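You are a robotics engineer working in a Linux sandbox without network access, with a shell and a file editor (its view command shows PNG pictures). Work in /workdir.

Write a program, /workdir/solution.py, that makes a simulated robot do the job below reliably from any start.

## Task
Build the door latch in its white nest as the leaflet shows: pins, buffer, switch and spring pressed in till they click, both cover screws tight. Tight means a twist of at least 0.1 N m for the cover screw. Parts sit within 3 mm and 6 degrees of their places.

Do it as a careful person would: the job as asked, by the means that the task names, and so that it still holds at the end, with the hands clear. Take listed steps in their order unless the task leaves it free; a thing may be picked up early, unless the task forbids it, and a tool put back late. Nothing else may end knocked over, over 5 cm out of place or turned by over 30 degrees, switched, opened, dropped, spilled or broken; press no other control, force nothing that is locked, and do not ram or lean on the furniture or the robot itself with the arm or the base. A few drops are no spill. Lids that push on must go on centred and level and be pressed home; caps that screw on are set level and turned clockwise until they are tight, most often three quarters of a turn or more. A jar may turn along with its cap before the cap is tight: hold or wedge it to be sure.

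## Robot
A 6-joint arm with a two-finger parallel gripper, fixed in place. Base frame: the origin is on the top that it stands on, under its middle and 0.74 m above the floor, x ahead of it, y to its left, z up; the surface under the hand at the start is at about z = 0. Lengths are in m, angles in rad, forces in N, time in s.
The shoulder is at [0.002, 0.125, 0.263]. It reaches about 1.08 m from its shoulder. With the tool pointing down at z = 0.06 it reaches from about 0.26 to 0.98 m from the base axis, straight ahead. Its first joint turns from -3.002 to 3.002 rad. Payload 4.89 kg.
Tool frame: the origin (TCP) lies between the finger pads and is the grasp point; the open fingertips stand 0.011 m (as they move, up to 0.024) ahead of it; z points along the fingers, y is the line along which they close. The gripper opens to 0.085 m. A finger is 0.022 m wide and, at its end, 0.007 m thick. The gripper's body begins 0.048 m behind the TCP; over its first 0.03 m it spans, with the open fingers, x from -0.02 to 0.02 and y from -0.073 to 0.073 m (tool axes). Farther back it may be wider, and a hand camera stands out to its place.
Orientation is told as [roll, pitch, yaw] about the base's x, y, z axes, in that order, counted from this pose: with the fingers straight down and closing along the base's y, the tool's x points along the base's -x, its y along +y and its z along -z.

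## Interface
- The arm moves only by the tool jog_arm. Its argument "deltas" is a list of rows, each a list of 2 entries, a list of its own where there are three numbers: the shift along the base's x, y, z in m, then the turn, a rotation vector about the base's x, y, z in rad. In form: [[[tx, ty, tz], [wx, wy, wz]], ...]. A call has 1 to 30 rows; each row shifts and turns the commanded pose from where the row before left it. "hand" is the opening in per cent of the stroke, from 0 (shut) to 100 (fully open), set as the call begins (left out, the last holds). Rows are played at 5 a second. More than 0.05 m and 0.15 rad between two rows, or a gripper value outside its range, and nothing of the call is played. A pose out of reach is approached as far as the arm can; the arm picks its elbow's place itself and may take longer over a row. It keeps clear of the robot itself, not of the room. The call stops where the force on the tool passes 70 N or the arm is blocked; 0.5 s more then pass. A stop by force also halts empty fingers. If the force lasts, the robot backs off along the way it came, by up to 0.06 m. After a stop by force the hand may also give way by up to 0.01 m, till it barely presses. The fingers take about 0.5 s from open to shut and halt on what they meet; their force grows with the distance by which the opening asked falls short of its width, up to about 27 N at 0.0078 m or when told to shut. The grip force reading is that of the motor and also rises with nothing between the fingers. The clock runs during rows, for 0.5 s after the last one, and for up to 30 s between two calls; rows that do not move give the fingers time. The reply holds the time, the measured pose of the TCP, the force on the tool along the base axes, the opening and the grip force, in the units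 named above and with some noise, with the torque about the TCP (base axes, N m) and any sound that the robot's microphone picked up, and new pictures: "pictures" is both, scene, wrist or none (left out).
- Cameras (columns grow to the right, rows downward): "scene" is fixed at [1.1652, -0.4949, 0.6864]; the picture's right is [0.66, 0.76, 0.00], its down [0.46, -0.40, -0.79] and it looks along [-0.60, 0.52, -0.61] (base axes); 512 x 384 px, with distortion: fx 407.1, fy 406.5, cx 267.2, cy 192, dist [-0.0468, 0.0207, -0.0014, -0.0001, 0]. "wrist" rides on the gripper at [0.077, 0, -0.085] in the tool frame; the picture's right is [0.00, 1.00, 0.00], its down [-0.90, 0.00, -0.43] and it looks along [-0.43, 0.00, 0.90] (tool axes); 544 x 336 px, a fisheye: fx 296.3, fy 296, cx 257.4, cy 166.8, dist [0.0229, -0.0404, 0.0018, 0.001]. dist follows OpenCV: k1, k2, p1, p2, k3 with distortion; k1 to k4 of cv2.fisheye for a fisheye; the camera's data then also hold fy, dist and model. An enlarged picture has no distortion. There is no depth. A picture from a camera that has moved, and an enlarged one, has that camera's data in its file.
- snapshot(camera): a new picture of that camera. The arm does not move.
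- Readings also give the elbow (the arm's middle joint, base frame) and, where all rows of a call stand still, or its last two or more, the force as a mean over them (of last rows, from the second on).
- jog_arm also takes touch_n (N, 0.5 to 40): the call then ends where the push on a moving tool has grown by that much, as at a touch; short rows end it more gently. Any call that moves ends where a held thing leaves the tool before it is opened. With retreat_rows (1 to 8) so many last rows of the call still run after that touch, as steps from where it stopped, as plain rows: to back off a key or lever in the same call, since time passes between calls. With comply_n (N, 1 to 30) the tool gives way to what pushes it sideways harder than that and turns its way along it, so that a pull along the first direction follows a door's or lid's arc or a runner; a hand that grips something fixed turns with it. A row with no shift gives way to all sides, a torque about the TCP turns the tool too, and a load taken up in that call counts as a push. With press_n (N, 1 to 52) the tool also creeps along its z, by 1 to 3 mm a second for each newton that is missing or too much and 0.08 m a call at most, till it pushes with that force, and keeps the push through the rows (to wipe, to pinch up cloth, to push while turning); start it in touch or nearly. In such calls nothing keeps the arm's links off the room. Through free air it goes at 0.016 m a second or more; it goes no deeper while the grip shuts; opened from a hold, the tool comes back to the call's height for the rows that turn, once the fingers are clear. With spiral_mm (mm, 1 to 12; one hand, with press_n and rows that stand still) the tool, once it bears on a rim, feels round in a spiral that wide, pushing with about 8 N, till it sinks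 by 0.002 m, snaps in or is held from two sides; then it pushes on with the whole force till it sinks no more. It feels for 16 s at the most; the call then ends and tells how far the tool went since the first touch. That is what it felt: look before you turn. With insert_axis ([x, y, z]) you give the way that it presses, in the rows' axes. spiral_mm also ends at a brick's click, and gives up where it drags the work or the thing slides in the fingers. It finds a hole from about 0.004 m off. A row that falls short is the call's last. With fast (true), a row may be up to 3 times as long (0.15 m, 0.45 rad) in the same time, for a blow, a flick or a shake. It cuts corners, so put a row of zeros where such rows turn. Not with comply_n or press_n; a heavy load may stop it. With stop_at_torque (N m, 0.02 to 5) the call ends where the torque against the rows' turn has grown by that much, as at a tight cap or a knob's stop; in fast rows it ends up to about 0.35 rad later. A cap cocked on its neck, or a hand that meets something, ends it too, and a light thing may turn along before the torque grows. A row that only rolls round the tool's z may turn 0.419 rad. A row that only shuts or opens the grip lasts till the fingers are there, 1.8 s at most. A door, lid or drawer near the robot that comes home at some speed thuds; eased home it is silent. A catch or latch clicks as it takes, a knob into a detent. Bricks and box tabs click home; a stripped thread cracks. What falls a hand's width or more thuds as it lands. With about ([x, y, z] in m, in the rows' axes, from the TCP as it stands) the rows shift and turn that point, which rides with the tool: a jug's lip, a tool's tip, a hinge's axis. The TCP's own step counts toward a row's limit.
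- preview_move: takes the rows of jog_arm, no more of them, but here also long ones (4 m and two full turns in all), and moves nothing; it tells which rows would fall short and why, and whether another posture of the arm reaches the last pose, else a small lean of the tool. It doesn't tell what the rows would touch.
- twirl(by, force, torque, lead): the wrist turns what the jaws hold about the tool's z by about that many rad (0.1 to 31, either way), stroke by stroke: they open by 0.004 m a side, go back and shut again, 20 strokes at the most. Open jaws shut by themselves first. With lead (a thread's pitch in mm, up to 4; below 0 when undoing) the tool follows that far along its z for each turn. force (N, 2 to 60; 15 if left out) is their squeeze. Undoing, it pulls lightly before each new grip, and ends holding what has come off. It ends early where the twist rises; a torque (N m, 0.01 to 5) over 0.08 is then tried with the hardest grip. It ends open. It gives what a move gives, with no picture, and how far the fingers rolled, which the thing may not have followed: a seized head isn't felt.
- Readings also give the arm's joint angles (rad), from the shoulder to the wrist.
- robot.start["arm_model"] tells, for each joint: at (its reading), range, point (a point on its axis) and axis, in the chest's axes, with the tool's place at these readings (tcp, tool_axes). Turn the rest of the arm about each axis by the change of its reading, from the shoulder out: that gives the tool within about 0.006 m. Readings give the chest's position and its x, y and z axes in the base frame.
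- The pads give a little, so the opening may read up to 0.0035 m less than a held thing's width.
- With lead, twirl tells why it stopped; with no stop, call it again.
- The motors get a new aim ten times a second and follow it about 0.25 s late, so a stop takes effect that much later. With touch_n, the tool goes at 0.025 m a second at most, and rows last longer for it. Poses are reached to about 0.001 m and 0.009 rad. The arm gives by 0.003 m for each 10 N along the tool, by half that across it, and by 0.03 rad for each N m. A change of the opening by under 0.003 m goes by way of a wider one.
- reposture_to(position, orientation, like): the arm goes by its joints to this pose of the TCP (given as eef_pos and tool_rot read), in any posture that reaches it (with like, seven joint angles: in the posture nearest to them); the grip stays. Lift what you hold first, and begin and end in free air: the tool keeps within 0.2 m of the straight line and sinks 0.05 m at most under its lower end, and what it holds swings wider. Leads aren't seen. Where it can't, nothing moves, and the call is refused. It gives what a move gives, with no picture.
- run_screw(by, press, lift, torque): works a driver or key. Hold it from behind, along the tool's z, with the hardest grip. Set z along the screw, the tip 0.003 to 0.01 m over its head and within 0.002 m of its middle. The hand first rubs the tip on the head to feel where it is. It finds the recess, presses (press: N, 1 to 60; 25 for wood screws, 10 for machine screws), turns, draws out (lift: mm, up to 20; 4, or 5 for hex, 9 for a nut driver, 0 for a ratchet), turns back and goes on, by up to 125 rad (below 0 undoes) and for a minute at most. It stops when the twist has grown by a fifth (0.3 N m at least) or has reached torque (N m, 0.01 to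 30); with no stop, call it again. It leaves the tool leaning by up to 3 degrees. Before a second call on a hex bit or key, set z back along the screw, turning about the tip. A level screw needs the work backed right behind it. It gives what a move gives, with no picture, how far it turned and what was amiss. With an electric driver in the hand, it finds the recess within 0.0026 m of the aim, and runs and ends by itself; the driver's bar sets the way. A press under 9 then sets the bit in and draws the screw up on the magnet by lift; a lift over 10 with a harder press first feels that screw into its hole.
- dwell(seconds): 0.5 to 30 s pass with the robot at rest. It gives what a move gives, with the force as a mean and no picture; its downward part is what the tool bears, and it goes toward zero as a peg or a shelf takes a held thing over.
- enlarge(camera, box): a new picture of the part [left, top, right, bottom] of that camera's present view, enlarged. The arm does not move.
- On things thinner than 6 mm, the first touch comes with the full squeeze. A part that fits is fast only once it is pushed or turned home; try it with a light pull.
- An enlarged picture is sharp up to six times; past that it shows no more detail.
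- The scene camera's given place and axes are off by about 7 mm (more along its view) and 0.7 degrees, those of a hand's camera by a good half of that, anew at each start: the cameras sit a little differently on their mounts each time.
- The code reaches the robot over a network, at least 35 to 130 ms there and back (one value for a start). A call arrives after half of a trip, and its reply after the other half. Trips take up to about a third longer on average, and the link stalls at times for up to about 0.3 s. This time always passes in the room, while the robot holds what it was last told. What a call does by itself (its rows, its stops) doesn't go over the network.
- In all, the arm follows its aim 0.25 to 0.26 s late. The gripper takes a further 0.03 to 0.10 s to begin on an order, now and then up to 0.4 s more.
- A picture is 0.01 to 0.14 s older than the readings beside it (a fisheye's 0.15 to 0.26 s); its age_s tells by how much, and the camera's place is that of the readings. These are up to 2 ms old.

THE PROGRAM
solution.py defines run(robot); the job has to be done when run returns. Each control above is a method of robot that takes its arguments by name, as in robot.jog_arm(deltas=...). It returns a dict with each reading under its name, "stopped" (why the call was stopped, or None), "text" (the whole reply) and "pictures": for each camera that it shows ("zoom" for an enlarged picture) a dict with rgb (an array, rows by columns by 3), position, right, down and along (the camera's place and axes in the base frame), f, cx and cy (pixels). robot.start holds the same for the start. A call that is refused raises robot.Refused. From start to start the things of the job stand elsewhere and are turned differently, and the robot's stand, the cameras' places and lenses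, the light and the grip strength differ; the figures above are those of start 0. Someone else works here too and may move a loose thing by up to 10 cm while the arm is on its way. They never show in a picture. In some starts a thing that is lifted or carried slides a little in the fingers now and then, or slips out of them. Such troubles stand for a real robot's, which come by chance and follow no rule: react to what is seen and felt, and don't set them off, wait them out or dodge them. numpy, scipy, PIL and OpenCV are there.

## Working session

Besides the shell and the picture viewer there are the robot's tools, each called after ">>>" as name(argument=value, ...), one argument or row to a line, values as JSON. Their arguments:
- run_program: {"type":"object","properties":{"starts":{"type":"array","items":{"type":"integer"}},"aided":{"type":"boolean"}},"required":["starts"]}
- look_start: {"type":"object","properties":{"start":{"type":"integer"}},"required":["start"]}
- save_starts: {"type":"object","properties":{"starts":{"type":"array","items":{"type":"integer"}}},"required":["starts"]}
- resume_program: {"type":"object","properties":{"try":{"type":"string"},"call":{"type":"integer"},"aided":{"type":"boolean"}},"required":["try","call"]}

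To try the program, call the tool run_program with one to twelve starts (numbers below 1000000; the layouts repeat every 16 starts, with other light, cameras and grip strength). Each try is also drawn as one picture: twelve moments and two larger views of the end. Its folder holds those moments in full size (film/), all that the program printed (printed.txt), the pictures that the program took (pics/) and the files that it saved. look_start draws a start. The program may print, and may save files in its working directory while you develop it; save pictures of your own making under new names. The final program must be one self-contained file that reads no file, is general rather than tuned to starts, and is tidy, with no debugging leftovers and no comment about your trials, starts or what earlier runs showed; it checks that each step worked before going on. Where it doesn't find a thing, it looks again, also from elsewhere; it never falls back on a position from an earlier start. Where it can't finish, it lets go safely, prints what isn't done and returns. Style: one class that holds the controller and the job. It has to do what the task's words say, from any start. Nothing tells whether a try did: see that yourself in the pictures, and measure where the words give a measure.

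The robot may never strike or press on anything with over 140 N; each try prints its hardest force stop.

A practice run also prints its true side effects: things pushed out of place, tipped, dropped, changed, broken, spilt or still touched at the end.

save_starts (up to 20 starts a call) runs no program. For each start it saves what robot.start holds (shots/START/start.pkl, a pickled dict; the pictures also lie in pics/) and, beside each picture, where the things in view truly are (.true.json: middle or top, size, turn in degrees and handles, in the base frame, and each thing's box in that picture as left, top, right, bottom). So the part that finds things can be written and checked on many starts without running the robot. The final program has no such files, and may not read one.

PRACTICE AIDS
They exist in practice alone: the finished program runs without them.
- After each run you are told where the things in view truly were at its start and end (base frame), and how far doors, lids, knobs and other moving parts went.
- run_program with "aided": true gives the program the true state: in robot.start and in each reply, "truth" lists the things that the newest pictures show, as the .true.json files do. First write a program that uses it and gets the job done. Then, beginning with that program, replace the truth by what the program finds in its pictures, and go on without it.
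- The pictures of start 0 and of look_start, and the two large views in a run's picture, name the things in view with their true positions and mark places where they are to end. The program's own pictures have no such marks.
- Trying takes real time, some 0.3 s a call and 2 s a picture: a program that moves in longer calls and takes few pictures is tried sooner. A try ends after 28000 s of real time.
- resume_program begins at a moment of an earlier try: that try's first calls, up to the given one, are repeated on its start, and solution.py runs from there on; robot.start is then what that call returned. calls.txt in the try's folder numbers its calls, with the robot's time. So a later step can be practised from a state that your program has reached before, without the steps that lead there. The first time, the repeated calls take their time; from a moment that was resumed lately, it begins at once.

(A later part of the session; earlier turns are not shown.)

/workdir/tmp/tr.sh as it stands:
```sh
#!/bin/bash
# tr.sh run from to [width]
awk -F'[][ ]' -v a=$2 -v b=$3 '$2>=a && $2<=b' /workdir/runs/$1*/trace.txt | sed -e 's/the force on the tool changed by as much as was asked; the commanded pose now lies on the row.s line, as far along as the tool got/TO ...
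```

```bash
cd /workdir; tmp/tr.sh 035_start1/ 0 999 230 2>/dev/null | head -5; sed -i 's#/workdir/runs/$1\*/trace.txt#/workdir/runs/$1/trace.txt#' tmp/tr.sh; tmp/tr.sh 035_start1 0 999 190 | grep -v "^\[[0-9]* [0-9]*s\]  .*TOUCH" | grep -v MARK
```

```text
[3 4s] travel failed 140.45 246.99 351.47 /-88.7 -145.3 -8.7;
[3 4s] travel failed 128.47 243.03 351.47 /-113.2 -128.5 -11.1;
[3 4s] travel failed 115.86 243.40 351.47 /-134.8 -107.6 -13.2;
[3 4s] travel failed 107.22 211.68 346.50 /-109.3 136.9 5.7;
[3 4s] travel failed 131.20 210.26 346.50 /-131.9 116.3 6.9;
[5 11s] travel failed 376.02 292.19 351.47 /35.6 -165.2 3.5;
[5 11s] travel failed 368.71 302.47 351.47 /63.9 -157.0 6.3;
[5 11s] travel failed 379.37 280.02 351.47 /6.3 -168.7 0.6;
[5 11s] travel failed 358.32 309.63 351.47 /90.6 -144.2 8.9;
[5 11s] travel failed 378.36 267.45 351.47 /-23.1 -167.3 -2.3;
[18 36s]  {} | out of reach, approached as far as the arm can: row 12 (row 12: the arm would meet the robots body; short by 0.004 m and 0.017 rad) F [-0.3, -0.6, -0.4] w 0.0854
[18 36s] travel failed 130.69 148.73 332.27 /124.4 114.9 -15.9;
[28 56s] survey 449.99 170.06 0.03 /-0.0 -0.0 -0.1; [stand, nest, leaflet, tray, tool] frame:0.95 cover:0.80 claw:0.87 pawl:0.92 lever:0.93 switch:0.76 buffer:0.89 pin:0.67 screw:0.50 pin:0.
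[30 91s] find frame 359.40 2.61 -0.01 /0.0 -0.0 -87.4; 0.91 cpu2
[30 91s] plan frame 1 (-0.2, 0.00 40.30 29.27 /0.0 180.0 0.0;, 12.4) 
[37 105s] close_on True 4.0 3.4 0.28 -0.44 0.14 /0.2 0.2 -0.1; 
[38 106s] pick True 4.0 
[40 110s] look_at_hold -0.39 0.13 1.50 /-0.7 -0.4 0.1; 0.72 cpu2
[43 120s]  {press_n: 7, spiral_mm: 2.5} | went: [-0.0006, -0.0001, -0.0001] / row 3: SANK F [0.5, 0.8, -2.9] w 0.004
[43 120s] lower True -0.40 -0.56 -1.22 /0.1 -0.3 0.3; [ 0.5  0.8 -2.9] False cpu2
[46 123s] inspect -0.49 -0.18 -0.66 /-0.2 -0.1 0.3; {centre: [0.45, 0.17, 0.032], yaw: 0.0, tilt: 0, foot_top_z: [0.02, 0.043]} 
[46 123s] sits True 
[46 123s] set_in True cpu2
[46 123s] install DONE frame real 247 cpu 98 cpu5
[50 131s] find pin 345.10 317.45 -0.01 /0.0 0.0 -0.8; 0.8 
[50 131s] plan pin 24 (-0.2, 0.00 0.00 33.20 /0.0 180.0 0.0;, 19) 
[57 146s] close_on True 10.0 10 0.17 -0.16 0.19 /-0.1 -0.0 0.1; 
[58 147s] pick True 10.0 
[60 151s] look_at_hold 0.11 0.11 0.03 /-0.3 -0.4 -0.1; 0.79 
[63 156s]  {press_n: 7, spiral_mm: 2.5} | went: [-0.0003, -0.0001, -0.0028] / heard: snap / row 3: SANK F [-0.6, 0.2, -0.6] w 0.01
[63 156s] lower True -0.51 0.01 -0.06 /-0.1 -0.1 -0.5; [-0.6  0.2 -0.6] True 
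[66 159s] inspect -0.20 -0.15 -0.17 /0.1 0.0 -0.0; {centre: [0.424, 0.162, 0.035], yaw: -106.0, tilt: 0, foot_top_z: [0.02, 0.05]} 
[66 159s] sits True 
[66 159s] set_in True 
[66 159s] install DONE pin real 282 cpu 101 cpu3
[70 167s] find pin 619.60 231.89 -0.01 /0.0 -0.0 -1.3; 0.85 cpu2
[70 167s] plan pin 24 (-0.3, 0.00 0.00 33.20 /0.0 180.0 0.0;, 19) 
[77 181s] close_on True 9.9 10 0.39 -0.12 -0.52 /0.2 -0.1 0.1; 
[78 183s] pick True 9.9 
[80 185s] look_at_hold -0.38 0.12 0.00 /-0.5 0.1 0.1; 0.74 
[87 195s] lower True -0.01 -0.02 0.55 /-0.0 0.2 -0.3; [-1.5  0.5  0.6] False 
[88 196s]  {press_n: 10} | heard: snap F [-3.9, 0.3, 11.2] w 0.0099
[91 200s] inspect -0.06 -0.02 -0.46 /-0.0 -0.2 -0.0; {centre: [0.478, 0.18, 0.035], yaw: 49.0, tilt: 0, foot_top_z: [0.02, 0.05]} 
[91 200s] sits True 
[91 200s] set_in True 
[91 200s] install DONE pin real 323 cpu 104 cpu3
[95 209s] find buffer 744.58 199.35 -0.03 /-0.0 0.0 1.1; 0.82 cpu3
[95 209s] plan buffer 24 (0.4, 0.00 0.00 30.67 /0.0 180.0 0.0;, 24) 
[101 222s] close_on True 14.7 15 -0.63 0.76 -0.07 /-0.2 0.1 -0.0; 
[102 223s] pick True 14.7 
[104 228s] look_at_hold -0.93 0.06 0.05 /-0.3 -0.6 0.1; 0.91 
[109 236s]  {press_n: 6.0} | heard: snap F [-1.0, 0.0, 1.9] w 0.0147
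[109 236s] lower True -0.27 -0.15 -0.42 /0.1 0.0 -0.4; [-1.   0.   1.9] True 
[112 239s] inspect 0.02 -0.21 -0.68 /0.1 -0.2 -0.0; {centre: [0.45, 0.187, 0.029], yaw: 159.0, tilt: 0, foot_top_z: [0.02, 0.038]} 
[112 239s] sits True 
[112 239s] set_in True 
[112 239s] install DONE buffer real 363 cpu 107 cpu4
[116 247s] find switch 486.77 43.77 -0.02 /-0.0 0.0 -44.7; 0.85 cpu5
[116 247s] plan switch 1 (3.9, -0.00 -11.00 35.16 /127.3 -127.3 -0.0;, 30.5) 
[129 270s] close_on True 22.0 21.5 0.09 0.28 -0.06 /0.1 0.2 -0.3; 
[130 271s] pick True 22.0 
[132 274s] look_at_hold -0.35 -0.09 0.11 /0.3 -0.9 -0.1; 0.93 
[135 279s] lower True -0.25 -0.39 0.14 /-0.2 -0.1 -0.1; [-2.4 -0.7  6.7] False 
[138 283s] inspect -0.21 -0.19 0.01 /1.1 -0.3 -1.0; {centre: [0.422, 0.19, 0.029], yaw: -1.0, tilt: 0, foot_top_z: [0.02, 0.037]} 
[143 293s] press_home 0.43 True 
[144 293s] inspect 0.09 -0.57 0.01 /0.3 -0.2 -1.1; {centre: [0.422, 0.19, 0.029], yaw: -1.0, tilt: 0, foot_top_z: [0.02, 0.037]} 
[144 293s] sits True 
[144 293s] set_in True 
[144 293s] install DONE switch real 424 cpu 114 cpu7
[148 303s] find spring 571.52 68.04 0.36 /-11.9 -7.2 -117.3; 0.64 cpu5
[148 303s] plan spring 1 (3.6, 4.00 0.00 36.20 /0.0 180.0 0.0;, 20.6) 
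[151 316s] pick False 20.9 
[157 334s] search spring 0 cover:0.80 claw:0.87 pawl:0.92 lever:0.93 screw:0.50 spring:0.83(t12) pin:0.60(t180) cpu4
[161 345s] travel failed 147.51 252.70 350.81 /-60.8 -158.0 -6.0;
[163 354s] travel failed 376.23 294.66 350.81 /36.5 -164.9 3.6;
[163 354s] travel failed 379.01 281.43 350.81 /7.3 -168.5 0.7;
[163 354s] travel failed 369.09 306.14 350.81 /64.8 -156.5 6.4;
[163 354s] travel failed 377.09 268.04 350.81 /-22.0 -167.3 -2.2;
[163 354s] travel failed 358.45 314.49 350.81 /91.4 -143.6 9.1;
[163 354s] travel failed 370.72 256.12 350.81 /-50.9 -161.3 -5.0;
[163 354s] travel failed 598.81 284.11 350.81 /13.6 -168.2 1.3;
[163 354s] travel failed 595.05 297.10 350.81 /42.6 -163.5 4.2;
[163 354s] travel failed 597.89 270.62 350.81 /-15.8 -168.0 -1.6;
[163 354s] travel failed 587.08 308.02 350.81 /70.6 -154.2 7.0;
[163 354s] travel failed 592.41 258.25 350.81 /-44.8 -163.0 -4.4;
[163 354s] travel failed 575.86 315.56 350.81 /96.8 -140.3 9.6;
[163 354s] travel failed 798.43 245.43 350.81 /-83.4 -148.1 -8.3;
[163 354s] travel failed 785.58 241.22 350.81 /-108.5 -132.1 -10.8;
[163 354s] travel failed 774.60 318.32 350.81 /133.2 -109.3 13.2;
[163 354s] travel failed 772.07 241.67 350.81 /-130.7 -112.1 -13.0;
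[163 354s] travel failed 761.75 314.12 350.81 /151.4 -85.3 15.0;
[163 354s] travel failed 751.11 305.77 350.81 /165.5 -58.3 16.4;
[163 354s] travel failed 809.37 4.35 350.81 /-54.6 -160.2 -5.4;
[163 354s] travel failed 816.28 15.97 350.81 /-25.9 -166.8 -2.6;
[163 354s] travel failed 798.89 -4.20 350.81 /-81.9 -148.8 -8.1;
[163 354s] travel failed 810.03 54.40 350.81 /61.2 -157.9 6.1;
[163 354s] travel failed 816.63 42.60 350.81 /32.7 -165.7 3.2;
[163 354s] travel failed 818.80 29.26 350.81 /3.5 -168.6 0.3;
[163 354s] travel failed 596.53 16.84 350.81 /-24.3 -167.0 -2.4;
[163 354s] travel failed 598.81 30.17 350.81 /5.0 -168.6 0.5;
[168 370s]  {} | out of reach, approached as far as the arm can: row 12 (row 12: the arm would meet the robots body; short by 0.012 m and 0.07 rad) F [-0.1, -0.6, -0.4] w 0.0209
[168 370s] travel failed 124.39 147.85 332.80 /123.1 116.3 -15.6;
[170 372s] search spring 1 cover:0.80 claw:0.75 pawl:0.97 lever:0.93 screw:0.50 spring:0.78(t12) pin:0.61(t180) cpu18
[192 429s] travel failed -55.84 150.39 346.63 /15.8 173.4 -0.8;
[192 429s] travel failed -48.47 172.30 346.63 /45.7 168.2 -2.3;
[192 429s] travel failed -34.05 190.36 346.63 /74.4 158.0 -3.8;
[192 429s] travel failed -106.05 159.62 332.80 /15.0 164.9 -1.9;
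[192 429s] travel failed -92.49 198.14 332.80 /43.5 160.1 -5.5;
[192 429s] travel failed -66.58 229.71 332.80 /71.0 150.8 -9.0;
[193 434s]  {} | out of reach, approached as far as the arm can: row 19 (row 19: the arm would meet the robots body; short by 0.009 m and 0.052 rad) F [0.4, -1.2, -0.4] w 0.0209
[193 434s] travel failed -27.89 -89.43 350.81 /-175.3 -27.5 -17.4;
[194 436s]  {} | out of reach, approached as far as the arm can: row 3 (row 3: the arm would meet the robots body; short by 0.029 m and 0.07 rad) F [0.2, -0.1, -0.3] w 0.0209
[194 436s] travel failed -22.24 -101.72 350.81 /-166.1 -56.9 -16.5;
[195 437s]  {} | out of reach, approached as far as the arm can: row 3 (row 3: the arm would meet the robots body; short by 0.019 m and 0.105 rad) F [-0.1, -0.5, -0.2] w 0.0209
[195 437s] travel failed -12.72 -111.33 350.81 /-152.2 -84.1 -15.1;
[205 453s] search spring 2 cover:0.82 claw:0.82 pawl:0.78 lever:0.87 spring:0.80(t12) pin:0.57 pin:0.51 cpu23
[209 482s] find spring 490.19 53.48 0.36 /-13.4 -5.9 -131.6; 0.63 cpu56
[209 482s] plan spring 1 (3.1, 0.00 0.00 36.20 /0.0 180.0 0.0;, 20.6) 
[217 502s] close_on True 11.8 11.6 -0.10 -0.24 0.45 /-0.4 0.1 -0.2; 
[218 503s] pick True 11.8 
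[220 508s] look_at_hold 0.30 0.23 0.22 /-0.8 1.2 -0.4; 0.92 
[222 512s]  {press_n: 6.0} | heard: snap F [-1.5, 0.5, 2.3] w 0.0118
[222 512s] lower True 0.61 -0.13 -0.89 /-0.2 0.1 0.5; [-1.5  0.5  2.3] True 
[225 515s] inspect -0.06 0.02 0.02 /0.2 0.4 0.5; {centre: [0.493, 0.156, 0.028], yaw: 1.0, tilt: 0, foot_top_z: [0.02, 0.036]} 
[225 515s] sits True 
[225 515s] set_in True 
[225 515s] install DONE spring real 721 cpu 176 cpu62
[227 519s] find claw 167.09 213.97 -0.01 /-0.0 -0.0 96.2; 0.93 
[227 519s] plan claw 1 (7.3, 3.29 -1.90 36.63 /-41.5 -155.1 -7.3;, 27) 
[234 531s] close_on True 17.6 18 0.18 0.23 0.19 /0.1 -0.1 0.1; 
[235 532s] pick True 17.6 
[237 537s] look_at_hold 0.19 -0.09 -0.01 /0.1 0.2 -0.1; 0.89 
[242 551s]  {press_n: 7, spiral_mm: 2.5} | went: [-0.0004, 0.0009, 0.0] / row 3: SANK F [0.3, -0.7, 1.6] w 0.0176
[242 551s] lower True -0.66 0.75 -0.02 /-0.5 -0.6 -0.1; [ 0.3 -0.7  1.6] False 
[245 554s] inspect -0.75 0.29 -0.32 /-0.8 1.1 0.4; {centre: [0.437, 0.162, 0.034], yaw: 0.0, tilt: 1, foot_top_z: [0.025, 0.043]} 
[245 554s] sits True 
[245 554s] set_in True 
[245 554s] install DONE claw real 795 cpu 179 cpu3
[247 559s] find pawl 114.52 299.37 -0.01 /0.0 -0.0 106.3; 0.69 
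[247 559s] plan pawl 1 (4.7, 0.00 0.00 29.46 /139.9 113.3 0.0;, 30.6) 
[256 574s] close_on True 21.6 21.6 -0.20 -0.07 -0.36 /-0.3 -0.3 0.1; 
[257 576s] pick True 21.6 
[259 580s] look_at_hold 0.47 -0.05 -0.28 /0.3 1.0 -0.5; 0.94 
[263 604s]  {press_n: 7, spiral_mm: 2.5} | went: [0.0, 0.0008, -0.0006] F [0.4, -2.0, 7.1] w 0.0216
[263 604s] lower True -0.25 0.29 1.95 /-2.2 1.4 -1.2; [ 0.4 -2.   7.1] False 
[266 607s] inspect -0.18 0.07 -1.05 /-0.4 -0.2 -0.7; {centre: [0.473, 0.163, 0.034], yaw: -2.0, tilt: 0, foot_top_z: [0.026, 0.042]} 
[271 618s] press_home 0.03 False 
[272 618s] inspect -0.01 0.35 -0.79 /-0.7 -0.2 -0.2; {centre: [0.473, 0.163, 0.034], yaw: -2.0, tilt: 0, foot_top_z: [0.026, 0.042]} 
[272 618s] sits True 
[272 618s] set_in True cpu2
[272 618s] install DONE pawl real 917 cpu 184 cpu4
[274 624s] find lever 417.36 312.85 -0.02 /0.0 -0.0 126.4; 0.93 
[274 624s] plan lever 1 (4.7, 31.19 -15.61 26.11 /40.5 175.4 0.0;, 26.4) 
[282 638s] close_on True 17.9 17.4 0.02 0.21 -0.02 /-0.1 0.4 0.1; 
[283 640s] pick True 17.9 
[285 645s] look_at_hold -0.03 0.03 0.27 /-0.2 -0.4 -0.0; 0.92 
[288 656s]  {press_n: 7, spiral_mm: 2.5} | went: [-0.001, 0.0003, -0.0012] / row 3: SANK F [0.1, -1.2, -0.4] w 0.0179
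[288 656s] lower True -0.69 0.35 -0.57 /-0.6 -0.5 -1.4; [ 0.1 -1.2 -0.4] False 
[291 659s] inspect -0.62 0.59 0.00 /-0.0 0.3 -1.3; {centre: [0.498, 0.169, 0.046], yaw: -3.0, tilt: 0, foot_top_z: [0.036, 0.056]} 
[291 659s] sits True 
[291 659s] set_in True 
[291 659s] install DONE lever real 982 cpu 186 cpu2
[293 663s] find cover 526.59 308.61 -0.00 /0.0 -0.0 -56.7; 0.86 
[293 663s] plan cover 1 (-0.2, -4.00 17.05 29.13 /0.0 180.0 0.0;, 14.5) 
[300 674s] close_on True 5.7 5.5 0.31 -0.15 0.12 /0.3 -0.1 -0.2; 
[301 676s] pick True 5.7 
[303 679s] look_at_hold 0.22 0.09 0.29 /-0.8 0.1 -0.2; 0.84 
[306 688s]  {press_n: 7, spiral_mm: 2.5} | went: [-0.0007, -0.0013, -0.0004] / row 3: SANK F [-0.1, 1.4, 4.0] w 0.0057
[306 688s] lower True -0.64 -0.74 -0.33 /0.6 -0.3 0.1; [-0.1  1.4  4. ] False 
[309 691s] inspect -0.50 -0.54 -0.70 /-0.2 -0.2 0.0; {centre: [0.45, 0.178, 0.051], yaw: 0.0, tilt: 0, foot_top_z: [0.043, 0.06]} 
[309 691s] sits True 
[309 691s] set_in True cpu2
[309 691s] install DONE cover real 1042 cpu 188 cpu2
[313 700s] find screw 586.95 163.85 -0.04 /-0.0 0.0 0.1; 0.76 cpu2
[313 700s] plan screw 24 (1.4, -4.00 0.00 31.70 /0.0 180.0 0.0;, 20) 
[319 713s] close_on True 11.1 11 0.00 0.23 0.05 /-0.3 0.3 0.3; 
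[320 715s] pick True 11.1 
[320 715s] free_turn 398.02 198.11 40.03 /-0.0 0.0 164.9; 4.71 
[322 721s] look_at_hold -0.47 -0.07 0.02 /0.2 -1.3 -0.0; 0.78 
[334 736s] move True 12 (0.4, 0.4, 1.2)
[336 742s]  {press_n: 7, spiral_mm: 2.5} | went: [0.0004, -0.0005, -0.0005] / row 3: SANK F [0.7, -0.3, -0.1] w 0.0111
[336 742s] lower True -0.26 0.17 -1.08 /-0.7 -0.2 0.7; [ 0.7 -0.3 -0.1] False 
[341 754s] inspect -0.19 -0.03 -0.48 /0.2 0.0 0.0; {centre: [0.398, 0.198, 0.047], yaw: -69.0, tilt: 0, foot_top_z: [0.039, 0.055]} 
[341 754s] sits True 
[341 754s] set_in True 
[341 754s] install DONE screw real 1167 cpu 192 cpu4
[345 764s] find screw 641.12 287.97 -0.03 /0.0 -0.0 -2.0; 0.69 cpu2
[345 764s] plan screw 24 (0.9, 0.00 0.00 31.70 /0.0 180.0 0.0;, 20) 
[355 783s] close_on True 10.6 11 0.48 0.40 0.07 /0.4 -0.1 0.3; 
[356 784s] pick True 10.6 
[356 784s] free_turn 502.02 198.01 40.03 /-0.0 0.0 164.9; 4.71 
[358 790s] look_at_hold -0.29 -0.00 0.03 /-0.1 -1.5 0.0; 0.81 
[361 798s]  {press_n: 7, spiral_mm: 2.5} | went: [0.0002, -0.0003, -0.0003] / row 3: SANK F [0.0, 1.6, 0.5] w 0.0106
[361 798s] lower True -0.31 -0.22 -0.60 /-0.7 -0.2 0.1; [0.  1.6 0.5] False 
[366 810s] inspect -0.27 -0.00 -0.52 /0.5 -0.6 -0.0; {centre: [0.502, 0.198, 0.047], yaw: 35.0, tilt: 0, foot_top_z: [0.039, 0.055]} 
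[366 810s] sits True 
[366 810s] set_in True 
[366 810s] install DONE screw real 1285 cpu 195 cpu3
[370 818s] find_block 762.05 291.49 6.00 /0.0 -0.0 22.4; {centre: [0.762, 0.291, 0.159], yaw: 22.0, tilt: 0, foot_top_z: [0.092, 0.226]} 
[376 830s] close_on True 41.9 42 0.03 -0.20 -0.43 /0.1 -0.4 0.0; 
[378 834s] take_driver None 
[378 834s] free_turn 398.02 198.11 50.03 /0.0 0.0 165.0; 4.71 
[380 840s] look_at_hold 0.82 0.88 -0.08 /-0.3 0.1 0.1; 0.86 
[384 846s] look_at_hold -0.20 -0.00 -0.10 /0.0 -0.1 -0.0; 0.88 
[384 846s] gauge_tip 0.60 0.88 192.47 /0.2 -179.9 0.5; 
[387 851s] engage 3.1 level 2.85 0.60 -0.22 3.10 /0.1 -0.3 0.1; [-0.7  0.5  4.5] 
[388 855s] stroke False 0.04 -0.04 2.30 /0.4 -0.1 90.1; 4.71 -0.001 [ 1.1 -0.7  2.7] 
[390 860s] engage 2.21 level 2.35 0.15 -0.39 2.21 /0.2 -0.4 -0.2; [-0.7  0.   7.3] 
[391 863s] stroke False 0.02 -0.40 1.51 /0.7 -0.1 90.0; 4.71 0.011 [-0.4  0.   6. ] 
[393 868s] engage 1.4 level 1.46 -0.43 -0.53 1.40 /0.2 -0.2 -0.3; [-0.2 -0.3  5.9] 
[394 872s] stroke False 0.02 -0.12 0.71 /0.4 -0.3 90.1; 4.71 -0.001 [ 0.5 -0.7  5.1] 
[396 877s] engage 0.7 level 0.65 0.02 -0.38 0.70 /0.1 -0.3 0.1; [-0.2 -0.3  4.6] 
[397 881s] stroke False -0.08 -0.09 -0.10 /0.2 -0.1 89.5; 4.72 -0.03 [-1.   0.2  4.4] 
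[399 886s] engage 0.1 level -0.05 -0.10 -0.56 0.10 /0.1 -0.2 0.2; [0.1 0.4 4.8] 
[400 889s] stroke False -0.18 -0.12 -0.90 /0.2 -0.1 90.2; 4.71 0.0 [-0.6  0.2  2.6] 
[406 899s] engage -0.69 level -0.65 -0.40 -0.70 -0.69 /-0.4 -0.1 0.1; [-0.4  1.   4.4] 
[407 903s] stroke False -0.02 -0.23 -1.49 /-0.0 -0.4 89.7; 4.72 -0.001 [ 0.6 -0.6  4.2] 
[411 910s] engage -1.3 level -1.44 -0.40 -0.59 -1.30 /0.2 0.1 0.1; [ 0.  -1.2  4.8] 
[412 914s] stroke False -0.22 -0.05 -2.00 /0.1 0.2 89.6; 4.72 -0.021 [-0.7  1.6  3.7] 
[415 920s] engage -2.1 level -2.05 0.32 -0.46 -2.10 /0.1 -0.0 0.5; [-1.3 -0.2  5.5] 
[416 922s]  {fast: True, stop_at_torque: 0.1} | row 7: the torque grew by the amount asked F [-0.1, 0.4, -3.4] w 0.0419
[419 926s] stroke True -1.01 -0.41 -3.10 /0.1 -0.1 -106.1; 1.85 0.23 [-0.7 -0.4  9.9] 
[420 927s] drive None 
[420 927s] free_turn 502.02 198.01 50.03 /0.0 0.0 165.0; 4.71 
[422 932s] look_at_hold -0.70 0.16 -0.08 /-0.1 -0.3 0.1; 0.8 
[426 938s] look_at_hold -0.16 0.12 -0.13 /-0.0 -0.0 0.0; 0.81 
[426 938s] gauge_tip -0.25 1.16 192.54 /-0.3 179.8 -0.7; 
[430 944s] engage 3.03 level 2.85 0.51 0.10 3.03 /0.0 -0.2 0.1; [-1.7 -0.4  3.9] 
[431 948s] stroke False -0.16 0.74 2.13 /0.4 0.1 89.9; 4.71 -0.029 [ 0.5 -1.5  2.5] 
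[440 961s] engage 2.13 level 2.28 0.10 -0.12 2.13 /0.0 0.0 -0.1; [-0.9  0.2  4.6] 
[441 964s] stroke False 0.06 0.61 1.63 /0.1 -0.4 89.4; 4.72 0.009 [ 0.2 -1.1  3.2] 
[443 969s] engage 1.53 level 1.38 0.15 -0.02 1.53 /-0.2 -0.3 0.1; [ 0.  -0.4  4.4] 
[444 973s] stroke False 0.13 0.43 0.53 /0.2 -0.3 90.2; 4.71 0.01 [-0.4 -0.4  5.5] 
[447 979s] engage 0.83 level 0.78 -0.36 -0.44 0.83 /0.0 -0.1 0.1; [-0.2  1.   3.4] 
[448 983s] stroke False 0.39 0.25 -0.07 /0.0 -0.1 90.4; 4.71 -0.0 [-0.6  0.2  5.1] 
[451 989s] engage -0.07 level 0.08 -0.24 -0.13 -0.07 /0.2 -0.1 0.1; [-0.7 -0.2  7.6] 
[452 993s] stroke False 0.04 0.33 -0.77 /0.4 0.0 90.0; 4.71 -0.05 [-0.4  0.2  2.6] 
[454 998s] engage -0.67 level -0.82 0.04 0.05 -0.67 /0.2 -0.4 -0.1; [-1.1 -0.2  3.7] 
[455 1002s] stroke False -0.08 0.65 -1.57 /0.5 -0.2 90.1; 4.71 0.02 [ 0.4 -0.6  3.9] 
[457 1006s] engage -1.47 level -1.42 -0.37 -0.20 -1.47 /-0.1 -0.1 -0.0; [-2.3  0.4  6.7] 
[458 1010s] stroke False -0.11 0.35 -2.17 /0.2 -0.4 90.1; 4.71 0.041 [-0.5  0.3  4.9] 
[472 1029s] move True 13 (0.7, 0.7, 1.5)
[473 1030s] engage -2.07 level -2.22 -0.24 -0.28 -2.07 /-0.1 0.1 0.1; [-0.4  0.5  4.1] 
[474 1032s]  {fast: True, stop_at_torque: 0.1} | row 6: the torque grew by the amount asked F [0.3, -0.6, -2.3] w 0.0419
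[477 1036s] stroke True -0.78 0.02 -3.27 /0.1 0.2 -90.3; 1.58 0.291 [-1.2 -0.1  9.4] 
[478 1037s] drive None 
[482 1045s] find_block 761.47 292.39 6.00 /0.0 -0.0 22.5; {centre: [0.727, 0.22, 0.172]} 
[484 1048s] look_at_hold -0.70 0.48 -0.12 /-0.1 -0.2 -0.2; 0.92 
[489 1058s] return_driver None 
[491 1060s] END real 1751 cpu 198
```

```bash
cd /workdir; tmp/tr.sh 035_start5 0 999 190 | grep -v "^\[[0-9]* [0-9]*s\]  .*TOUCH" | grep -v "MARK\|sits\|set_in\| pick True" | tail -42; echo; tmp/tr.sh 035_start9 0 999 190 | grep -v "^\[[0-9]* [0-9]*s\]  .*TOUCH" | grep -v "MARK\|sits\|set_in\| pick True" | tail -62
```

```text
[243 550s] travel failed 295.47 -460.10 351.06 /-37.5 -164.7 -3.7;
[244 551s]  {} | out of reach, approached as far as the arm can: row 3 (row 3: the arm would meet the robots body; short by 0.034 m and 0.052 rad) F [0.4, -0.6, -0.7] w 0.0225
[244 551s] travel failed 424.96 -636.96 351.06 /-109.0 -131.6 -10.8;
[245 552s]  {} | out of reach, approached as far as the arm can: row 3 (row 3: the arm would meet the robots body; short by 0.035 m and 0.087 rad) F [0.2, -0.3, 0.8] w 0.0225
[245 552s] travel failed 436.88 -632.05 351.06 /-84.0 -147.7 -8.3;
[246 554s]  {} | out of reach, approached as far as the arm can: row 3 (row 3: the arm would meet the robots body; short by 0.033 m and 0.035 rad) F [-0.6, -0.5, 0.1] w 0.0225
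[246 554s] travel failed 412.07 -637.50 351.06 /-131.2 -111.5 -13.0;
[247 555s]  {} | out of reach, approached as far as the arm can: row 3 (row 3: the arm would meet the robots body; short by 0.033 m and 0.105 rad) F [0.1, -0.2, -0.4] w 0.0225
[247 555s] travel failed 446.41 -623.35 351.06 /-56.9 -159.4 -5.6;
[248 556s]  {} | out of reach, approached as far as the arm can: row 3 (row 3: the arm would meet the robots body; short by 0.034 m and 0.017 rad) F [0.1, -0.6, 0.7] w 0.0225
[248 556s] travel failed 399.78 -633.59 351.06 /-149.8 -87.8 -14.9;
[249 557s]  {} | out of reach, approached as far as the arm can: row 3 (row 3: the arm would meet the robots body; short by 0.034 m and 0.122 rad) F [0.6, 0.0, -0.4] w 0.0225
[249 557s] travel failed 452.38 -611.92 351.06 /-28.3 -166.4 -2.8;
[250 559s]  {} | out of reach, approached as far as the arm can: row 3 (row 3: the arm would meet the robots body; short by 0.035 m and 0.07 rad) F [-0.2, 0.1, -0.5] w 0.0225
[250 559s] travel failed 541.73 -735.49 351.06 /167.2 -54.1 16.6;
[251 560s]  {} | out of reach, approached as far as the arm can: row 3 (row 3: the arm would meet the robots body; short by 0.022 m and 0.14 rad) F [0.2, -0.4, 0.3] w 0.0225
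[251 560s] travel failed 562.34 -720.63 351.06 /136.1 -106.1 13.5;
[252 561s]  {} | out of reach, approached as far as the arm can: row 3 (row 3: the arm would meet the robots body; short by 0.034 m and 0.052 rad) F [0.0, 0.2, 0.7] w 0.0225
[252 561s] travel failed 536.44 -747.25 351.06 /175.9 -24.5 17.4;
[253 562s]  {} | out of reach, approached as far as the arm can: row 3 (row 3: the arm would meet the robots body; short by 0.026 m and 0.14 rad) F [0.6, -0.4, 0.5] w 0.0225
[253 562s] travel failed 575.17 -719.33 351.06 /114.7 -127.1 11.4;
[254 564s]  {} | out of reach, approached as far as the arm can: row 3 (row 3: the arm would meet the robots body; short by 0.033 m and 0.07 rad) F [-0.3, -0.5, -0.2] w 0.0225
[254 564s] travel failed 535.05 -699.26 346.36 /81.9 154.4 -4.2;
[255 565s]  {} | out of reach, approached as far as the arm can: row 3 (row 3: the arm would meet the robots body; short by 0.032 m and 0.052 rad) F [0.3, -0.5, 0.2] w 0.0225
[255 565s] travel failed 556.83 -689.91 346.36 /107.8 138.2 -5.5;
[255 565s] search pawl 2 cover:0.87 pawl:0.84 pin:0.45(t98) screw:0.43 screw:0.55 screw:0.45(t77) cpu58
[256 596s]  {} | out of reach, approached as far as the arm can: row 3 (row 3: the arm would meet the robots body; short by 0.033 m and 0.14 rad) F [-0.2, -0.3, -0.7] w 0.0225
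[256 596s] travel failed 260.31 -106.44 111.82 /-64.2 -153.9 -8.0;
[257 597s]  {} | out of reach, approached as far as the arm can: row 3 (row 3: the arm would meet the robots body; short by 0.027 m and 0.14 rad) F [0.3, -0.9, 0.8] w 0.0225
[257 597s] travel failed 266.82 -96.58 111.82 /-36.3 -162.1 -4.5;
[258 598s]  {} | out of reach, approached as far as the arm can: row 3 (row 3: the arm would meet the robots body; short by 0.042 m and 0.14 rad) F [-0.9, -0.9, 0.2] w 0.0225
[258 598s] travel failed 250.81 -113.48 111.82 /-90.4 -141.2 -11.3;
[259 600s]  {} | out of reach, approached as far as the arm can: row 3 (row 3: the arm would meet the robots body; short by 0.026 m and 0.14 rad) F [-0.5, -1.0, -0.2] w 0.0225
[259 600s] travel failed 269.57 -85.08 111.82 /-7.6 -165.6 -0.9;
[260 601s]  {} | out of reach, approached as far as the arm can: row 3 (row 3: the arm would meet the robots body; short by 0.033 m and 0.122 rad) F [-0.2, -0.3, 0.3] w 0.0225
[260 601s] travel failed 276.67 -103.61 107.13 /-164.5 36.9 42.2;
[261 602s]  {} | out of reach, approached as far as the arm can: row 3 (row 3: the arm would meet the robots body; short by 0.035 m and 0.105 rad) F [-0.4, -0.3, 1.0] w 0.0225
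[261 602s] travel failed 281.23 -88.32 107.13 /-172.9 8.0 44.4;
[261 602s] find UNFINISHED no pawl was found
[261 602s] install UNFINISHED no pawl was found
[262 603s]  {} | out of reach, approached as far as the arm can: row 1 (row 1: the arm would meet the robots body; short by 0.013 m and 0.0 rad) F [-0.6, -0.9, -0.6] w 0.0225
[263 603s] END real 915 cpu 259

[229 548s] plan spring 12 (24.5, -8.30 15.06 31.59 /110.4 110.4 -29.6;, 35.2) 
[230 555s]  {} | out of reach, approached as far as the arm can: row 10 (row 10: the arm would meet the robots body; short by 0.003 m and 0.087 rad) / hardest press of base, trunk or arm so 
[230 555s] travel failed 209.39 378.45 62.84 /-139.2 -37.5 -80.4;
[230 555s] pick False 35.5 
[230 555s] restage None 
[231 561s]  {} | hardest press of base, trunk or arm so far: 64 N / stops so far: 1 F [0.6, -0.4, 0.1] w 0.0355
[233 566s]  {} | hardest press of base, trunk or arm so far: 64 N / stops so far: 1 F [-0.4, -0.6, -0.3] w 0.0355
[234 566s] find spring 241.01 387.04 5.77 /81.0 -46.6 -46.6; 0.81 cpu3
[234 566s] plan spring 1 None 
[234 566s] plan spring 12 (24.6, -8.30 15.06 31.59 /110.4 110.4 -29.6;, 35.2) 
[235 574s]  {} | out of reach, approached as far as the arm can: row 10 (row 10: the arm would meet the robots body; short by 0.003 m and 0.087 rad) / hardest press of base, trunk or arm so 
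[235 574s] travel failed 209.54 378.31 62.83 /-139.2 -37.6 -80.3;
[235 574s] pick False 35.5 
[235 574s] restage None 
[236 580s]  {} | hardest press of base, trunk or arm so far: 64 N / stops so far: 1 F [-0.5, 1.1, 0.6] w 0.0355
[238 585s]  {} | hardest press of base, trunk or arm so far: 64 N / stops so far: 1 F [0.4, 0.4, -0.3] w 0.0355
[239 585s] find spring 241.07 386.76 5.77 /80.9 -46.7 -46.7; 0.78 cpu3
[239 585s] plan spring 1 None 
[239 585s] plan spring 12 (24.6, -8.30 15.06 31.59 /110.4 110.4 -29.6;, 35.2) 
[240 592s]  {} | out of reach, approached as far as the arm can: row 10 (row 10: the arm would meet the robots body; short by 0.003 m and 0.087 rad) / hardest press of base, trunk or arm so 
[240 592s] travel failed 209.57 378.13 62.83 /-139.3 -37.4 -80.4;
[240 592s] pick False 35.5 
[240 592s] restage None 
[241 598s]  {} | hardest press of base, trunk or arm so far: 64 N / stops so far: 1 F [-0.7, -0.1, 0.1] w 0.0355
[243 603s]  {} | hardest press of base, trunk or arm so far: 64 N / stops so far: 1 F [0.1, 0.1, 0.6] w 0.0355
[244 603s] find spring 240.94 386.79 5.77 /80.9 -46.8 -46.8; 0.78 cpu3
[244 603s] plan spring 1 None 
[244 603s] plan spring 12 (24.6, -8.30 15.06 31.59 /110.4 110.4 -29.6;, 35.2) 
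[245 610s]  {} | out of reach, approached as far as the arm can: row 10 (row 10: the arm would meet the robots body; short by 0.003 m and 0.087 rad) / hardest press of base, trunk or arm so 
[245 610s] travel failed 209.42 378.23 62.83 /-139.4 -37.2 -80.5;
[245 610s] pick False 35.5 
[245 610s] restage None 
[246 616s]  {} | hardest press of base, trunk or arm so far: 64 N / stops so far: 1 F [0.2, 0.5, 0.0] w 0.0355
[248 621s]  {} | hardest press of base, trunk or arm so far: 64 N / stops so far: 1 F [-0.1, -0.3, -0.6] w 0.0355
[249 621s] find spring 240.93 386.73 5.78 /80.9 -46.9 -46.9; 0.77 cpu3
[249 621s] plan spring 1 None 
[249 621s] plan spring 12 (24.5, -8.30 15.06 31.59 /110.4 110.4 -29.6;, 35.2) 
[250 629s]  {} | out of reach, approached as far as the arm can: row 10 (row 10: the arm would meet the robots body; short by 0.003 m and 0.087 rad) / hardest press of base, trunk or arm so 
[250 629s] travel failed 209.38 378.25 62.84 /-139.5 -37.1 -80.5;
[250 629s] pick False 35.5 
[250 629s] restage None 
[251 635s]  {} | hardest press of base, trunk or arm so far: 64 N / stops so far: 1 F [0.4, 0.0, 0.8] w 0.0355
[253 640s]  {} | hardest press of base, trunk or arm so far: 64 N / stops so far: 1 F [0.6, 0.1, -0.2] w 0.0355
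[254 640s] find spring 240.84 386.94 5.78 /81.0 -46.6 -46.6; 0.78 cpu3
[254 640s] plan spring 1 None 
[254 640s] plan spring 12 (24.6, -8.30 15.06 31.59 /110.4 110.4 -29.6;, 35.2) 
[255 647s]  {} | out of reach, approached as far as the arm can: row 10 (row 10: the arm would meet the robots body; short by 0.003 m and 0.087 rad) / hardest press of base, trunk or arm so 
[255 647s] travel failed 209.35 378.27 62.84 /-139.2 -37.5 -80.4;
[255 647s] pick False 35.5 
[255 647s] restage None 
[256 653s]  {} | hardest press of base, trunk or arm so far: 64 N / stops so far: 1 F [0.2, 0.9, -0.6] w 0.0355
[258 658s]  {} | hardest press of base, trunk or arm so far: 64 N / stops so far: 1 F [0.2, 0.5, 0.0] w 0.0355
[259 658s] find spring 240.98 386.77 5.77 /80.9 -46.8 -46.8; 0.76 cpu3
[259 658s] plan spring 1 None 
[259 658s] plan spring 12 (24.6, -8.30 15.06 31.59 /110.4 110.4 -29.6;, 35.2) 
[260 665s]  {} | out of reach, approached as far as the arm can: row 10 (row 10: the arm would meet the robots body; short by 0.003 m and 0.087 rad) / hardest press of base, trunk or arm so 
[260 665s] travel failed 209.46 378.25 62.84 /-139.4 -37.2 -80.5;
[260 665s] pick False 35.5 
[260 665s] restage None 
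[260 665s] install UNFINISHED the spring would not go in
[261 667s]  {} | hardest press of base, trunk or arm so far: 64 N / stops so far: 1 F [-0.5, 0.7, 0.7] w 0.0355
[262 667s] END real 904 cpu 225
```

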